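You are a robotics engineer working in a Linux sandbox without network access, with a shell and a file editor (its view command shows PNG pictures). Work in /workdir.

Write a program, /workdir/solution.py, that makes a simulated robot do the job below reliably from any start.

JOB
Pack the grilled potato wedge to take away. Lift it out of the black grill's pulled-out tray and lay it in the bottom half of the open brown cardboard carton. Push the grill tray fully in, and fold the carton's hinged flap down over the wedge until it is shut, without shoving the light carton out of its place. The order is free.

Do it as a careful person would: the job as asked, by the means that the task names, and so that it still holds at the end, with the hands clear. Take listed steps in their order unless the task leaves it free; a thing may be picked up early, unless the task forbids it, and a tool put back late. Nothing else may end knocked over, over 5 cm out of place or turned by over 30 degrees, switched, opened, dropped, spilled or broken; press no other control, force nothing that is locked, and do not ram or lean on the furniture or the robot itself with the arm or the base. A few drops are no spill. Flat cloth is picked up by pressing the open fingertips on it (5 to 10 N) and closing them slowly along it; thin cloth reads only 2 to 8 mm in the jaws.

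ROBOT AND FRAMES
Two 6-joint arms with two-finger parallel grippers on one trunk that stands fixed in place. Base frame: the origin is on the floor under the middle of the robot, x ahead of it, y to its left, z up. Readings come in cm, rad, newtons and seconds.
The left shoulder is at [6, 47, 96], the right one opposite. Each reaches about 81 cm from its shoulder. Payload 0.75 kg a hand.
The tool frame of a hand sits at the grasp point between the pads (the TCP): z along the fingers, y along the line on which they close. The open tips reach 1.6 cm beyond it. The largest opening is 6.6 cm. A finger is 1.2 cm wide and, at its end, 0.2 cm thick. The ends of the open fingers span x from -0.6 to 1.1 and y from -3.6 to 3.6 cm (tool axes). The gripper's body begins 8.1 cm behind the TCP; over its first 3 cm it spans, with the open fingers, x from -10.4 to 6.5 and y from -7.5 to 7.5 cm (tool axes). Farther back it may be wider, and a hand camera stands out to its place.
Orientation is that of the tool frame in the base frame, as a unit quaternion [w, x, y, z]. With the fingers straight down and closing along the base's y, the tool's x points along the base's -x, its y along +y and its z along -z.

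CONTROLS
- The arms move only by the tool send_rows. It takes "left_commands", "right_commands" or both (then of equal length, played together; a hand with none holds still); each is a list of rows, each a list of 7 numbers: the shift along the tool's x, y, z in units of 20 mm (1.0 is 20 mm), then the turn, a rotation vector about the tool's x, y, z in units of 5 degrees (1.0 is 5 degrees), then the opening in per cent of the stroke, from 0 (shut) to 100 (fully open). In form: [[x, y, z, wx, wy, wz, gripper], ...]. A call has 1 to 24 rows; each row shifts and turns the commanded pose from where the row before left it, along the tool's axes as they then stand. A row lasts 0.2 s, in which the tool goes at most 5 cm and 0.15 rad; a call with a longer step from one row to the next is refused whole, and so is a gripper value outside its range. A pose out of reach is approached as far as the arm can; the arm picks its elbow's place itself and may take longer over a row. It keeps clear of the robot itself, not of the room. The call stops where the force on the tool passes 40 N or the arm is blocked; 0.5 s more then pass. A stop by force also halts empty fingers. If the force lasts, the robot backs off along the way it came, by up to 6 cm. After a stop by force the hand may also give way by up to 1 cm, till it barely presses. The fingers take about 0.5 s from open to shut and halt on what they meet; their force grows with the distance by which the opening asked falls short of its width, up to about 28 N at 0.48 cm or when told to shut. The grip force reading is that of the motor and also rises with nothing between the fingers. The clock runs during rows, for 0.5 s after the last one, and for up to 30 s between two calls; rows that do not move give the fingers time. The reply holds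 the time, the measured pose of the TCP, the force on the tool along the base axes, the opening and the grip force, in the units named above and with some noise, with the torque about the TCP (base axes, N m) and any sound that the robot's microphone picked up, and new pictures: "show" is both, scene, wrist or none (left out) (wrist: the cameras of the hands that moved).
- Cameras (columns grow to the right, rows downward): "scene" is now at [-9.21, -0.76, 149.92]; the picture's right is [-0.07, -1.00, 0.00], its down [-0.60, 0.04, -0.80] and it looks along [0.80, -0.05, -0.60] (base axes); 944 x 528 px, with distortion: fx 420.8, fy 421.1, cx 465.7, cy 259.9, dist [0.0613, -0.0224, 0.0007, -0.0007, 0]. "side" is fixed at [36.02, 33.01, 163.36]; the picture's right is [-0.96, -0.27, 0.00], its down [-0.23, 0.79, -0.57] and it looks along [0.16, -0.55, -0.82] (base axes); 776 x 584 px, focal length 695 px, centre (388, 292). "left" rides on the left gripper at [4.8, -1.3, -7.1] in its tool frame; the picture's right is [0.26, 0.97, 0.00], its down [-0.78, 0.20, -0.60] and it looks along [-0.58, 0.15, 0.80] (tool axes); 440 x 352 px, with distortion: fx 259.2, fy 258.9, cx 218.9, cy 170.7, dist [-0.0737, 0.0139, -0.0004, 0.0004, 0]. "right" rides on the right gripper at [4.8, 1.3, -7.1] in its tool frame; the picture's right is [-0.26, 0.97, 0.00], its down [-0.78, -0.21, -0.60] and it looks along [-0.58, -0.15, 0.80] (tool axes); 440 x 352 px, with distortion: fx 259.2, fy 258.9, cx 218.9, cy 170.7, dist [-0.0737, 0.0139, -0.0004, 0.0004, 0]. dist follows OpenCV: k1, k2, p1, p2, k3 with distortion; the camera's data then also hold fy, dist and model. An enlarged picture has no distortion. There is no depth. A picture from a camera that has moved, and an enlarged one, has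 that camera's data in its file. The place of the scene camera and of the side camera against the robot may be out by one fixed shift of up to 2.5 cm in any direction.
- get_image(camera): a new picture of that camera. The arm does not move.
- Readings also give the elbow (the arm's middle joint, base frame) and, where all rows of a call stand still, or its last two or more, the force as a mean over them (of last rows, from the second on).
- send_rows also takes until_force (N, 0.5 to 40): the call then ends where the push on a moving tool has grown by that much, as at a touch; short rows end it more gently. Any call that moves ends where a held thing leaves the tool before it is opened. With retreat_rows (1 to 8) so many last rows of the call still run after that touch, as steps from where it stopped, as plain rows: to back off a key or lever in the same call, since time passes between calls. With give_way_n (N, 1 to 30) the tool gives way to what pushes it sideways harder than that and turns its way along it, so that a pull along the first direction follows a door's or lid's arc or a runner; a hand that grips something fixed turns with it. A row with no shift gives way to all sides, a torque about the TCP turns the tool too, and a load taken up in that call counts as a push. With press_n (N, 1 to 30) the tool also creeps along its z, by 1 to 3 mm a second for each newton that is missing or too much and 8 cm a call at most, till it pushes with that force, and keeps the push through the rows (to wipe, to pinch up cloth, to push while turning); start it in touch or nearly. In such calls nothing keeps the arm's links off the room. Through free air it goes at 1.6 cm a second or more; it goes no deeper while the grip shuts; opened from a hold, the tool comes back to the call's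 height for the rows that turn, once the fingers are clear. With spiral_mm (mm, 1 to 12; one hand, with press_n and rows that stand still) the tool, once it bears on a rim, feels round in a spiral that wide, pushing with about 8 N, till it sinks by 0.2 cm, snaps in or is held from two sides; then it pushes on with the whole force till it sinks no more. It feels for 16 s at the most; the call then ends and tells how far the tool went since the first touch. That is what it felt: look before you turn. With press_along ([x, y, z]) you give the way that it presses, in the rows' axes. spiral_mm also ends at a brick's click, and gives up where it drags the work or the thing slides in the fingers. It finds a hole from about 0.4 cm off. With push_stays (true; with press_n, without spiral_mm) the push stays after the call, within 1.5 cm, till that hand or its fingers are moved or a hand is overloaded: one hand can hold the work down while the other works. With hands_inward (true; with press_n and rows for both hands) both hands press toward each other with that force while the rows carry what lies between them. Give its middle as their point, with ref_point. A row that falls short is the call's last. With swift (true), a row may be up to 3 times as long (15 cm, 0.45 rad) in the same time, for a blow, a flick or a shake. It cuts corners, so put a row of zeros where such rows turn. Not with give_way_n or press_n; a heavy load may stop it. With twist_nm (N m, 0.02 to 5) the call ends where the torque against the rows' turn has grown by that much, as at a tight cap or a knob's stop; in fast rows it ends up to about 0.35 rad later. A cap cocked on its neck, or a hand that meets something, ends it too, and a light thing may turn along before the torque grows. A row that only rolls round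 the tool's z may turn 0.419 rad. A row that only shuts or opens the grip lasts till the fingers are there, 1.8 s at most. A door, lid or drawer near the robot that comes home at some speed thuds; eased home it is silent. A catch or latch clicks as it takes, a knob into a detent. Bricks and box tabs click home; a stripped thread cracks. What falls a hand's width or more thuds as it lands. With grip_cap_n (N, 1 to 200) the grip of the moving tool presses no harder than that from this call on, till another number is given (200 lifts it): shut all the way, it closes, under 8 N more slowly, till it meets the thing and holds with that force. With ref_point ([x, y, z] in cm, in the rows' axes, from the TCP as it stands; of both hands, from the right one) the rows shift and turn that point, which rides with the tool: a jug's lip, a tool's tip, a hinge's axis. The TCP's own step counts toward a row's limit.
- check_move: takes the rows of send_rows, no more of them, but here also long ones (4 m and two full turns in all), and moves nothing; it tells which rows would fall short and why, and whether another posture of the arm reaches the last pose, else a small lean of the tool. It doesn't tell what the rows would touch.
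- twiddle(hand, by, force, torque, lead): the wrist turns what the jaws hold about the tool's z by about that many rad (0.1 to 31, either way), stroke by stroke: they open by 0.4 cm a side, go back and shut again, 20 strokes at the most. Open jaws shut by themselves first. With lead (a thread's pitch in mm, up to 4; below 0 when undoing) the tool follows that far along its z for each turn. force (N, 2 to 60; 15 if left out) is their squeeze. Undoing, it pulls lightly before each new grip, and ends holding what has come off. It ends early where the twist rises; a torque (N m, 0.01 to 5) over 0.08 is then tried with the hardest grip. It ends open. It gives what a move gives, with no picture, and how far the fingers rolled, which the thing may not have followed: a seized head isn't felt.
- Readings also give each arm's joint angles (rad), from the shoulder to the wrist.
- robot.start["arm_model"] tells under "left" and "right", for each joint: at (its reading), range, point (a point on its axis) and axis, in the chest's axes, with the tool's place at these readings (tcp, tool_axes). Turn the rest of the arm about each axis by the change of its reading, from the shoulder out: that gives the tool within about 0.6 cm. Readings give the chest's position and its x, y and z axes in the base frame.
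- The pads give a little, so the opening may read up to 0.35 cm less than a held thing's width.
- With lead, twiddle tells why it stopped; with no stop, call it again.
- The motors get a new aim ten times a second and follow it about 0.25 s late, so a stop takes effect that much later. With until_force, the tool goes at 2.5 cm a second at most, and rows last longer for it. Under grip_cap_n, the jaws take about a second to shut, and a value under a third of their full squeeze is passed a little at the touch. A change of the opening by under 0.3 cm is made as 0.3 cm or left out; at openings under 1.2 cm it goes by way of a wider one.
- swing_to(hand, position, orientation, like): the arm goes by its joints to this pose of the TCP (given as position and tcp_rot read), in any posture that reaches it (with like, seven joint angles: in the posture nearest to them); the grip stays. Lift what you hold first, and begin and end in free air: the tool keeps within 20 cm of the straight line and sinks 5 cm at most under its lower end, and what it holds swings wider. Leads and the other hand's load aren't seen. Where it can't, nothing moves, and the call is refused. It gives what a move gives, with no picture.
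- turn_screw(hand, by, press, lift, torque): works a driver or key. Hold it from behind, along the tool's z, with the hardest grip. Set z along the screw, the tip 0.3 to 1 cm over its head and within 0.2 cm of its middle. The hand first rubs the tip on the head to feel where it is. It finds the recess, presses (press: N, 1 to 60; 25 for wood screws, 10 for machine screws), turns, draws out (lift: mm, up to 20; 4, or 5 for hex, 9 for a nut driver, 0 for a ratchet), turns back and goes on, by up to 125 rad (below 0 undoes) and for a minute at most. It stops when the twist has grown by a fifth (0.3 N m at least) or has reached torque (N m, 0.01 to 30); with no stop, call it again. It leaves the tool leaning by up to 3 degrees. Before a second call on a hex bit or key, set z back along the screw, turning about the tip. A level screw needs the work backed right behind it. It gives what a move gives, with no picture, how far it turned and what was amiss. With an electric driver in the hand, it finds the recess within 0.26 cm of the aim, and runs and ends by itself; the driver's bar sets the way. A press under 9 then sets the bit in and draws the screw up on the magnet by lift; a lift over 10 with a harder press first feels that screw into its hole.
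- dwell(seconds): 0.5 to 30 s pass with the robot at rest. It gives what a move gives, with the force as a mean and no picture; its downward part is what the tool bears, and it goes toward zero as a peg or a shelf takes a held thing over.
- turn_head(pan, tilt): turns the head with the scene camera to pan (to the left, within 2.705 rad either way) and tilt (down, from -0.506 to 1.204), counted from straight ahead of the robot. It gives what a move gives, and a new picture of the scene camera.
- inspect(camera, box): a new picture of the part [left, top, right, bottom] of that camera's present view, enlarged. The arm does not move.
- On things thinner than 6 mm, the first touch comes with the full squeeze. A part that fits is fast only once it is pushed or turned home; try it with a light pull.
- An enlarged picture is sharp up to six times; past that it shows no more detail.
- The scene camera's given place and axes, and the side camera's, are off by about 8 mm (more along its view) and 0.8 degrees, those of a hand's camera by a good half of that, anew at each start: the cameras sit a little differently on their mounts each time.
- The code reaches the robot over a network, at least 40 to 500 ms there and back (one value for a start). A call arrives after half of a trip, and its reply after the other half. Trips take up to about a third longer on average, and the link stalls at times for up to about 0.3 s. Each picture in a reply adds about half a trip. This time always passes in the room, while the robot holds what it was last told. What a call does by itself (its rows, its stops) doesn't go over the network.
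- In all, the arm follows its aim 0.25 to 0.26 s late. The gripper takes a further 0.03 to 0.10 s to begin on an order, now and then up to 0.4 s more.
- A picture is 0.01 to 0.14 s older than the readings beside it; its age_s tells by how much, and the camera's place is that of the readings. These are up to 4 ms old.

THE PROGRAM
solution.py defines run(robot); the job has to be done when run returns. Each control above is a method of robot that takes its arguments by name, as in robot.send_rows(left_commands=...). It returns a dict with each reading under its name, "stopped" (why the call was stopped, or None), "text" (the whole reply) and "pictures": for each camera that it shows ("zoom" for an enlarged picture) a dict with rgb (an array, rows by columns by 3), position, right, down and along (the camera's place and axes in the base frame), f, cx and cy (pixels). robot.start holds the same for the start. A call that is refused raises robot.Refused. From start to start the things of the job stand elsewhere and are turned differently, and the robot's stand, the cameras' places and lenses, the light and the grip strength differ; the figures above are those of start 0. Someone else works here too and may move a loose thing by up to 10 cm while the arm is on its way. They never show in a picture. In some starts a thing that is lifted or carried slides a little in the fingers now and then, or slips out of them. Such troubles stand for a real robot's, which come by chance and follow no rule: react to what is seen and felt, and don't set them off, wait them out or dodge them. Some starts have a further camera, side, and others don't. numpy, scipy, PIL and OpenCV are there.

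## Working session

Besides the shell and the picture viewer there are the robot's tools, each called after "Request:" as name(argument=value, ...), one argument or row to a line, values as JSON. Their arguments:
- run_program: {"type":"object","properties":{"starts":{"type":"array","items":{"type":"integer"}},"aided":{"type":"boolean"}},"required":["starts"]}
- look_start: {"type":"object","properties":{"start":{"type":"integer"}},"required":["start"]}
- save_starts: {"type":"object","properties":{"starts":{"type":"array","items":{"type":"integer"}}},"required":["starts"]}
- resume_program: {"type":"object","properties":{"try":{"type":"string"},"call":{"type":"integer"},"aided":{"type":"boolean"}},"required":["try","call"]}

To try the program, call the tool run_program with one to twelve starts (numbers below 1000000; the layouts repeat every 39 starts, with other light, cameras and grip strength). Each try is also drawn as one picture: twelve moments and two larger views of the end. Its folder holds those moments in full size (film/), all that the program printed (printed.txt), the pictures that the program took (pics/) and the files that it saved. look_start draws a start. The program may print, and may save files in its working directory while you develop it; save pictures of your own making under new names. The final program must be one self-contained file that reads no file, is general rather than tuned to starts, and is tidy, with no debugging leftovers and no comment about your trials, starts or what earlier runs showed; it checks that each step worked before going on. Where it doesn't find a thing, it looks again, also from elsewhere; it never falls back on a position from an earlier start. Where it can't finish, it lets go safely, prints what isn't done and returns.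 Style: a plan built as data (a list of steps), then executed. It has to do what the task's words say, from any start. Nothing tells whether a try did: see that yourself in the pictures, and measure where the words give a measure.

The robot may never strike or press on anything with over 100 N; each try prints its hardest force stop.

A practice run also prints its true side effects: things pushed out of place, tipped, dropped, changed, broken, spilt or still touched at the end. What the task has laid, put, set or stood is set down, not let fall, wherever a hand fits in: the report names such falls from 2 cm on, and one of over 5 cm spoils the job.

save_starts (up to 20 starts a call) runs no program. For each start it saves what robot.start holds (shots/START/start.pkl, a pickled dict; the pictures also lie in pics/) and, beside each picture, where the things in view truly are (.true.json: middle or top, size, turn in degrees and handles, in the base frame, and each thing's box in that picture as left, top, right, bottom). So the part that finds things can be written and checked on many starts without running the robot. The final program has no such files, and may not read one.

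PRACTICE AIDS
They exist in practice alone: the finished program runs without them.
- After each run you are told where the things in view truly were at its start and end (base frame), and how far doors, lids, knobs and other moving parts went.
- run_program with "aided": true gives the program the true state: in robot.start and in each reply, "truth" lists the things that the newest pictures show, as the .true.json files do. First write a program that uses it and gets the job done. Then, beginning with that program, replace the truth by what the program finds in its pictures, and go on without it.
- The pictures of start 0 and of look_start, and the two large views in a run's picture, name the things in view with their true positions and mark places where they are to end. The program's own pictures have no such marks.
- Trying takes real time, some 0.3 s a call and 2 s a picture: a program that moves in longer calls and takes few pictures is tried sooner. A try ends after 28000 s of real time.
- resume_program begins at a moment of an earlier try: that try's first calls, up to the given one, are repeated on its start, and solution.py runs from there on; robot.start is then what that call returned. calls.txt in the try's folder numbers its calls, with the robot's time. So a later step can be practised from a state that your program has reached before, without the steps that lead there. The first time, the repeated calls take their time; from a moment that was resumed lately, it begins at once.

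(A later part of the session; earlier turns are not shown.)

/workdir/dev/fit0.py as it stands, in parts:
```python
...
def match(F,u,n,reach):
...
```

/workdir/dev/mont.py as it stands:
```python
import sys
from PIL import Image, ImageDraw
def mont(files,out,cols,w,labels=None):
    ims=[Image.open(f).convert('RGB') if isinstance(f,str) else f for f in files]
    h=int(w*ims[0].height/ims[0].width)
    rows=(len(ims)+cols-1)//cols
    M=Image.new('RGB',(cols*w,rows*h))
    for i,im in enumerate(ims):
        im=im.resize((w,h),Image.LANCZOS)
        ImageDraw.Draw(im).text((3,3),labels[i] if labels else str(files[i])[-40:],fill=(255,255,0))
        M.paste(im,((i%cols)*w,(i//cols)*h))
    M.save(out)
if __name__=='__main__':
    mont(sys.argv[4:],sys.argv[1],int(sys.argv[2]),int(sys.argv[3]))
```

Request:
run_program(
  starts=[1,6,9,12,0],
  aided=true,
)

```text
start 1: the program ran to its end; ended at 186 s after 125 calls; force stops 0; side effects: none; picture: runs/020_start1/film.png
truly, at the start (base frame, cm): potato wedge middle [48.8, -32.1, 82.7], turned 112.0 degrees; burger box top [44.3, -1.5, 80.2], turned 87.0 degrees; grill tray middle [45.2, -35.2, 82.2], slid to 17.0 (shut 0.0, open 19.0); burger box lid middle [33.0, -0.9, 89.0], turned to 110.2 degrees (shut 0.0, open 165.0); mince toast middle [48.0, 77.0, 97.8], turned -20.0 degrees; glass plate middle [48.0, 77.0, 96.7], turned -90.0 degrees; baking tray middle [58.5, 77.5, 96.2], turned 0.0 degrees; party grill middle [66.5, -34.0, 84.6], turned -86.0 degrees; white cheese piece middle [43.0, 20.0, 81.5], turned -90.0 degrees; tongs middle [67.2, 77.9, 97.5], turned -20.0 degrees; food box middle [67.8, 78.5, 98.9], turned 0.0 degrees; burger box middle [44.3, -1.5, 81.8],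 turned 87.0 degrees
truly, at the end (base frame, cm): potato wedge middle [44.6, -1.4, 81.1], turned 163.0 degrees; burger box top [44.6, -1.8, 80.2], turned 86.0 degrees; grill tray middle [62.2, -34.1, 82.2], slid to 0.0 (shut 0.0, open 19.0); burger box lid middle [44.7, -1.8, 86.2], turned to -0.0 degrees (shut 0.0, open 165.0); mince toast middle [48.0, 77.0, 97.8], turned -20.0 degrees; glass plate middle [48.0, 77.0, 96.7], turned -90.0 degrees; white cheese piece middle [43.0, 20.0, 81.5], turned -90.0 degrees
truly, parts that move: grill tray slides from 0 (shut) to 190 (open) mm: 170 at the start, -0 to 170 on the way, 0 at the end; burger box lid turns from 0 (shut) to 165 (open) degrees: 110.2 at the start, -0 to 110.8 on the way, -0 at the end; waffle iron lid turns from 0 (shut) to 84 (open) degrees: -0 at the start, -0 to -0 on the way, -0 at the end; olive tongs arm turns from 0 (shut) to 7 (open) degrees: -0 at the start, -0 to -0 on the way, -0 at the end
Done: wedge is in carton, tray is in and flap is shut.

start 6: the program ran to its end; ended at 175 s after 121 calls; force stops 0; side effects: none; picture: runs/020_start6/film.png
truly, at the start (base frame, cm): potato wedge middle [38.4, -37.8, 82.7], turned -61.0 degrees; burger box top [34.0, -3.9, 80.2], turned -179.0 degrees; grill tray middle [40.2, -35.2, 82.2], slid to 17.0 (shut 0.0, open 19.0); burger box lid middle [34.2, -15.2, 89.0], turned to 110.2 degrees (shut 0.0, open 165.0); mince toast middle [43.0, 77.0, 97.8], turned -20.0 degrees; glass plate middle [43.0, 77.0, 96.7], turned -90.0 degrees; party grill middle [61.5, -34.0, 84.6], turned -86.0 degrees; baking tray middle [53.5, 77.5, 96.2], turned 0.0 degrees; white cheese piece middle [38.0, 20.0, 81.5], turned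 -90.0 degrees
truly, at the end (base frame, cm): potato wedge middle [34.2, -4.4, 81.1], turned -29.0 degrees; burger box top [34.1, -3.8, 80.2], turned -179.0 degrees; grill tray middle [57.2, -34.0, 82.2], slid to 0.0 (shut 0.0, open 19.0); burger box lid middle [34.0, -3.8, 86.2], turned to -0.0 degrees (shut 0.0, open 165.0); mince toast middle [43.0, 77.0, 97.8], turned -20.0 degrees; glass plate middle [43.0, 77.0, 96.7], turned -90.0 degrees; white cheese piece middle [38.0, 20.0, 81.5], turned -90.0 degrees; capers jar middle [54.8, 77.0, 136.4], turned 10.0 degrees; baking tray middle [53.5, 77.5, 96.2], turned 0.0 degrees; party grill middle [61.5, -34.0, 84.6], turned -86.0 degrees; grill switch middle [67.0, -54.7, 84.5], turned to -26.0 degrees (shut -26.0, open 26.0)
truly, parts that move: grill tray slides from 0 (shut) to 190 (open) mm: 170 at the start, -0 to 170 on the way, 0 at the end; burger box lid turns from 0 (shut) to 165 (open) degrees: 110.2 at the start, -0 to 110.4 on the way, -0 at the end; grill switch turns from -26 (shut) to 26 (open) degrees: -26 at the start, -26 to -26 on the way, -26 at the end; waffle iron lid turns from 0 (shut) to 84 (open) degrees: -0 at the start, -0 to -0 on the way, -0 at the end; olive tongs arm turns from 0 (shut) to 7 (open) degrees: -0 at the start, -0 to -0 on the way, -0 at the end
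Done: wedge is in carton, tray is in and flap is shut.

start 9: the program ran to its end; ended at 269 s after 153 calls; force stops 0; side effects: none; picture: runs/020_start9/film.png
truly, at the start (base frame, cm): potato wedge middle [43.3, -26.5, 82.7], turned 167.0 degrees; burger box top [35.4, 6.9, 80.2], turned 145.0 degrees; grill tray middle [35.2, -35.2, 82.2], slid to 17.0 (shut 0.0, open 19.0); burger box lid middle [29.0, -2.4, 89.0], turned to 110.2 degrees (shut 0.0, open 165.0); burger box middle [35.4, 6.9, 81.8], turned 145.0 degrees; party grill middle [56.5, -34.0, 84.6], turned -86.0 degrees; white cheese piece middle [33.0, 20.0, 81.5], turned -90.0 degrees; pail lid middle [60.8, 13.4, 95.9], turned -90.0 degrees; waffle iron lid middle [58.2, -3.5, 86.5], turned to -0.0 degrees (shut 0.0, open 84.0); olive tongs arm middle [59.7, 18.5, 88.8], turned to -0.0 degrees (shut 0.0, open 7.0); olive tongs middle [61.6, 20.4, 90.7], turned -85.0 degrees; waffle iron middle [57.8, -3.5, 83.0], turned -90.0 degrees; olives pail middle [61.0, 16.8, 87.5], turned -28.0 degrees
truly, at the end (base frame, cm): potato wedge middle [35.1, 8.8, 81.1], turned -166.0 degrees; burger box top [35.6, 7.1, 80.2], turned 145.0 degrees; grill tray middle [52.2, -34.1, 82.2], slid to 0.0 (shut 0.0, open 19.0); burger box lid middle [35.6, 7.1, 86.2], turned to -0.0 degrees (shut 0.0, open 165.0); baking tray middle [48.5, 77.5, 96.2], turned 0.0 degrees; white cheese piece middle [33.0, 20.0, 81.5], turned -90.0 degrees; party grill middle [56.5, -34.0, 84.6], turned -86.0 degrees; olive tongs middle [61.6, 20.4, 90.7], turned -85.0 degrees; tongs middle [57.2, 77.9, 97.5], turned -20.0 degrees
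truly, parts that move: grill tray slides from 0 (shut) to 190 (open) mm: 170 at the start, -0 to 170 on the way, 0 at the end; burger box lid turns from 0 (shut) to 165 (open) degrees: 110.2 at the start, -0 to 110.5 on the way, -0 at the end; waffle iron lid turns from 0 (shut) to 84 (open) degrees: -0 at the start, -0 to -0 on the way, -0 at the end; olive tongs arm turns from 0 (shut) to 7 (open) degrees: -0 at the start, -0 to -0 on the way, -0 at the end
lift wedge out: wedge lies otherwise than it first seemed
Done: wedge is in carton, tray is in and flap is shut.

start 12: the program ran to its end; ended at 265 s after 168 calls; force stops 0; side effects: none; picture: runs/020_start12/film.png
truly, at the start (base frame, cm): potato wedge middle [40.0, -30.5, 82.7], turned 57.0 degrees; burger box top [30.4, 3.8, 80.2], turned -97.0 degrees; grill tray middle [35.2, -35.2, 82.2], slid to 17.0 (shut 0.0, open 19.0); burger box lid middle [41.6, 2.4, 89.0], turned to 110.2 degrees (shut 0.0, open 165.0); burger box middle [30.4, 3.8, 81.8], turned -97.0 degrees; white cheese piece middle [33.0, 20.0, 81.5], turned -90.0 degrees; party grill middle [56.5, -34.0, 84.6], turned -86.0 degrees; pail lid middle [60.8, 13.4, 95.9], turned -90.0 degrees; waffle iron lid middle [58.2, -3.5, 86.5], turned to -0.0 degrees (shut 0.0, open 84.0); olive tongs arm middle [59.7, 18.5, 88.8], turned to -0.0 degrees (shut 0.0, open 7.0); waffle iron middle [57.8, -3.5, 83.0], turned -90.0 degrees; olive tongs middle [61.6, 20.4, 90.7], turned -85.0 degrees; olives pail middle [61.0, 16.8, 87.5], turned -28.0 degrees
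truly, at the end (base frame, cm): potato wedge middle [31.0, 3.6, 81.1], turned 44.0 degrees; grill tray middle [52.2, -34.0, 82.2], slid to 0.0 (shut 0.0, open 19.0); burger box lid middle [30.2, 4.0, 86.2], turned to -0.0 degrees (shut 0.0, open 165.0); mince toast middle [38.0, 77.0, 97.8], turned -20.0 degrees; glass plate middle [38.0, 77.0, 96.7], turned -90.0 degrees; baking tray middle [48.5, 77.5, 96.2], turned 0.0 degrees; party grill middle [56.5, -34.0, 84.6], turned -86.0 degrees; white cheese piece middle [33.0, 20.0, 81.5], turned -90.0 degrees; olive tongs middle [61.6, 20.4, 90.7], turned -85.0 degrees; tongs middle [57.1, 77.9, 97.5], turned -20.0 degrees; olive tongs arm middle [59.7, 18.5, 88.8], turned to -0.0 degrees (shut 0.0, open 7.0); food box middle [57.8, 78.5, 98.9], turned 0.0 degrees; pail lid middle [60.8, 13.4, 95.9], turned -90.0 degrees
truly, parts that move: grill tray slides from 0 (shut) to 190 (open) mm: 170 at the start, -0 to 170 on the way, 0 at the end; burger box lid turns from 0 (shut) to 165 (open) degrees: 110.2 at the start, -0 to 110.7 on the way, -0 at the end; waffle iron lid turns from 0 (shut) to 84 (open) degrees: -0 at the start, -0 to -0 on the way, -0 at the end; olive tongs arm turns from 0 (shut) to 7 (open) degrees: -0 at the start, -0 to -0 on the way, -0 at the end
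lift wedge out: right arm was stopped: stopped in row 8 (right hand): held thing left tool; th
lift wedge out: right arm was stopped: stopped in row 10 (right hand): held thing left tool; t
lift wedge out: wedge lies otherwise than it first seemed
Done: wedge is in carton, tray is in and flap is shut.

start 0: the program ran to its end; ended at 239 s after 143 calls; force stops 0; side effects: none; picture: runs/020_start0/film.png
truly, at the start (base frame, cm): potato wedge middle [56.2, -23.2, 82.7], turned 135.0 degrees; burger box top [49.1, 3.9, 80.2], turned -72.0 degrees; grill tray middle [50.2, -35.2, 82.2], slid to 17.0 (shut 0.0, open 19.0); burger box lid middle [59.8, 7.5, 89.0], turned to 110.2 degrees (shut 0.0, open 165.0); burger box middle [49.1, 3.9, 81.8], turned -72.0 degrees; white cheese piece middle [48.0, 20.0, 81.5], turned -90.0 degrees
truly, at the end (base frame, cm): potato wedge middle [49.5, 5.2, 81.1], turned -164.0 degrees; burger box top [49.2, 3.9, 80.2], turned -72.0 degrees; grill tray middle [67.2, -34.0, 82.2], slid to 0.0 (shut 0.0, open 19.0); burger box lid middle [49.1, 3.9, 86.2], turned to -0.0 degrees (shut 0.0, open 165.0); glass plate middle [53.0, 77.0, 96.7], turned -90.0 degrees; white cheese piece middle [48.0, 20.0, 81.5], turned -90.0 degrees
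truly, parts that move: grill tray slides from 0 (shut) to 190 (open) mm: 170 at the start, -0 to 170 on the way, 0 at the end; burger box lid turns from 0 (shut) to 165 (open) degrees: 110.2 at the start, -0 to 110.8 on the way, -0 at the end; waffle iron lid turns from 0 (shut) to 84 (open) degrees: -0 at the start, -0 to -0 on the way, -0 at the end; olive tongs arm turns from 0 (shut) to 7 (open) degrees: -0 at the start, -0 to -0 on the way, -0 at the end
Done: wedge is in carton, tray is in and flap is shut.
```

```bash
cd /workdir; cat > dev/after.py <<'E'
import re,sys,glob
# pictures taken in wedge_in_carton
for d in sorted(glob.glob(f'/workdir/runs/{sys.argv[1]}_*')):
    L=open(d+'/log.txt').read().split('\n');on=False
    for l in L:
        if l.startswith('== '):on='wedge_in_carton' in l
        m=re.match(r'\s+#(\d+)',l)
        if on and m:
            for f in glob.glob(f'{d}/pics/{int(m.group(1)):03d}_*.png'):print(f)
E
python3 dev/after.py 020; python3 dev/mont.py /tmp/m.png 4 440 $(python3 dev/after.py 020)
```

```text
/workdir/runs/020_start12/pics/114_zoom.png
/workdir/runs/020_start9/pics/093_zoom.png
/workdir/runs/020_start9/pics/097_zoom.png
```

View /workdir/runs/020_start0/film.png

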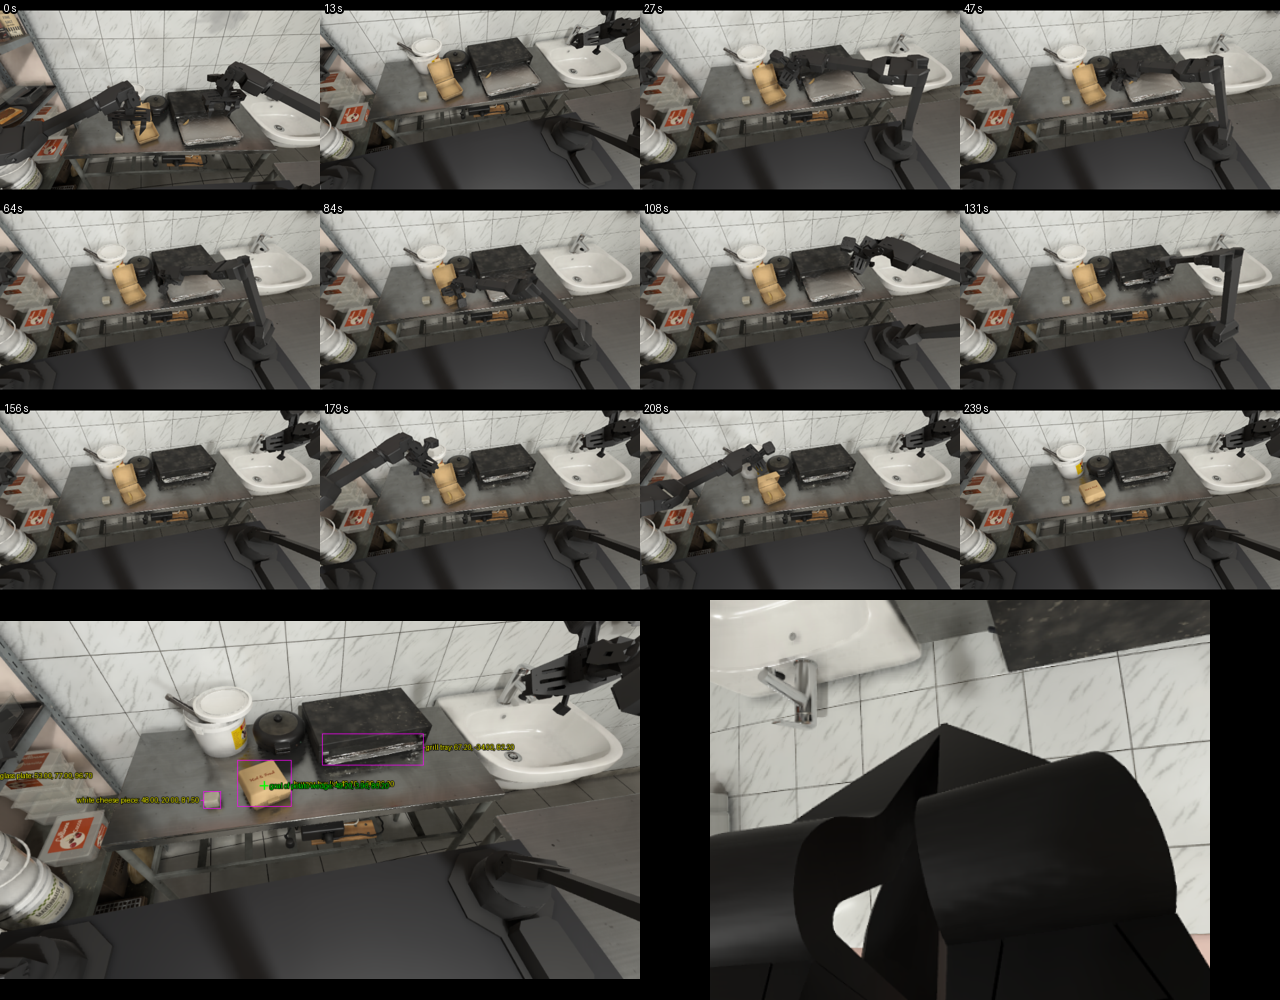

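```bash
cd /workdir; ls runs/020_start1/pics/*.png | xargs -n1 basename | tr '\n' ' '; grep -n "wedge_in_carton" -A12 runs/020_start1/log.txt | head -16 | cut -c1-150
```

```text
000_left.png 000_right.png 000_scene.png 000_side.png 003_right.png 007_left.png 008_scene.png 009_zoom.png 010_scene.png 011_zoom.png 017_zoom.png 018_right.png 019_zoom.png 020_right.png 022_zoom.png 028_right.png 034_right.png 037_right.png 052_zoom.png 056_zoom.png 071_right.png 080_zoom.png 122_scene.png 123_zoom.png 124_zoom.png 132_zoom.png 150_zoom.png 102:== wedge_in_carton
103-  #59 84.2 r n1 [44.6  -1.87 91.15] F [ 0.  1. -8.] w 3.15 0.0  
104-  #60 87.1 r n10 [ 41.11 -19.35  99.21] F [10. 12.  2.] w 3.15 0.1  
105-  #61 89.8 r n10 [ 38.02 -36.49 107.52] F [9. 6. 6.] w 3.15 0.0  
106-  #62 92.5 r n10 [ 34.79 -54.07 116.21] F [-4.  5. -8.] w 3.15 0.1  
107-  #63 93.5 r n1 [ 35.05 -54.05 116.41] F [-4. -1.  1.] w 3.15 0.0  
108-  #64 94.4 r n1 [ 34.94 -53.97 115.64] F [2. 2. 5.] w 3.15 0.1  
109-  #65 95.3 r n1 [ 34.97 -54.01 115.96] F [-3. -1. -6.] w 3.15 0.1  
110-  #66 inspect
111:    wedge_in_carton True carton Carton([45.25 -0.79 80.6 ], -0.05, 1.91) grill Grill([ 54.32 -33.3   80.63], 0.06, 17.30)
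112-== push_tray
113-> plan_push ([ 30.92 -34.66  83.56   0.06   0.15   0.01], [ 48.34 -33.65  83.55   0.06   0.3    0.02]) [0.1s]
114-  #67 98.5 r n2 [ 35.1  -54.   116.24] F [-1. -1. -4.] w 0.0 6.8  
115-  #68 101.0 r n9 [ 32.42 -43.88 102.08] F [-0. -1.  7.] w 0.0 7.5  
116-  #69 103.4 r n8 [ 29.9  -35.16  89.11] F [-9. -5.  1.] w 0.0 7.7  
117-  #70 104.4 r n1 [ 29.61 -35.27  88.94] F [0. 3. 3.] w 0.0 7.6  
```

```bash
cd /workdir; F=""; for s in 0 1 6 9 12; do r=$(ls runs/020_start$s/pics/*_right.png | tail -1); n=$(basename $r | cut -c1-3); z=$(ls runs/020_start$s/pics/*_zoom.png | awk -F/ -v n=$n '{if (substr($NF,1,3)+0>n+0) print}' | head -1); F="$F $r $z"; done; python3 dev/mont.py /tmp/m.png 4 440 $F
```

```text
(no output)
```

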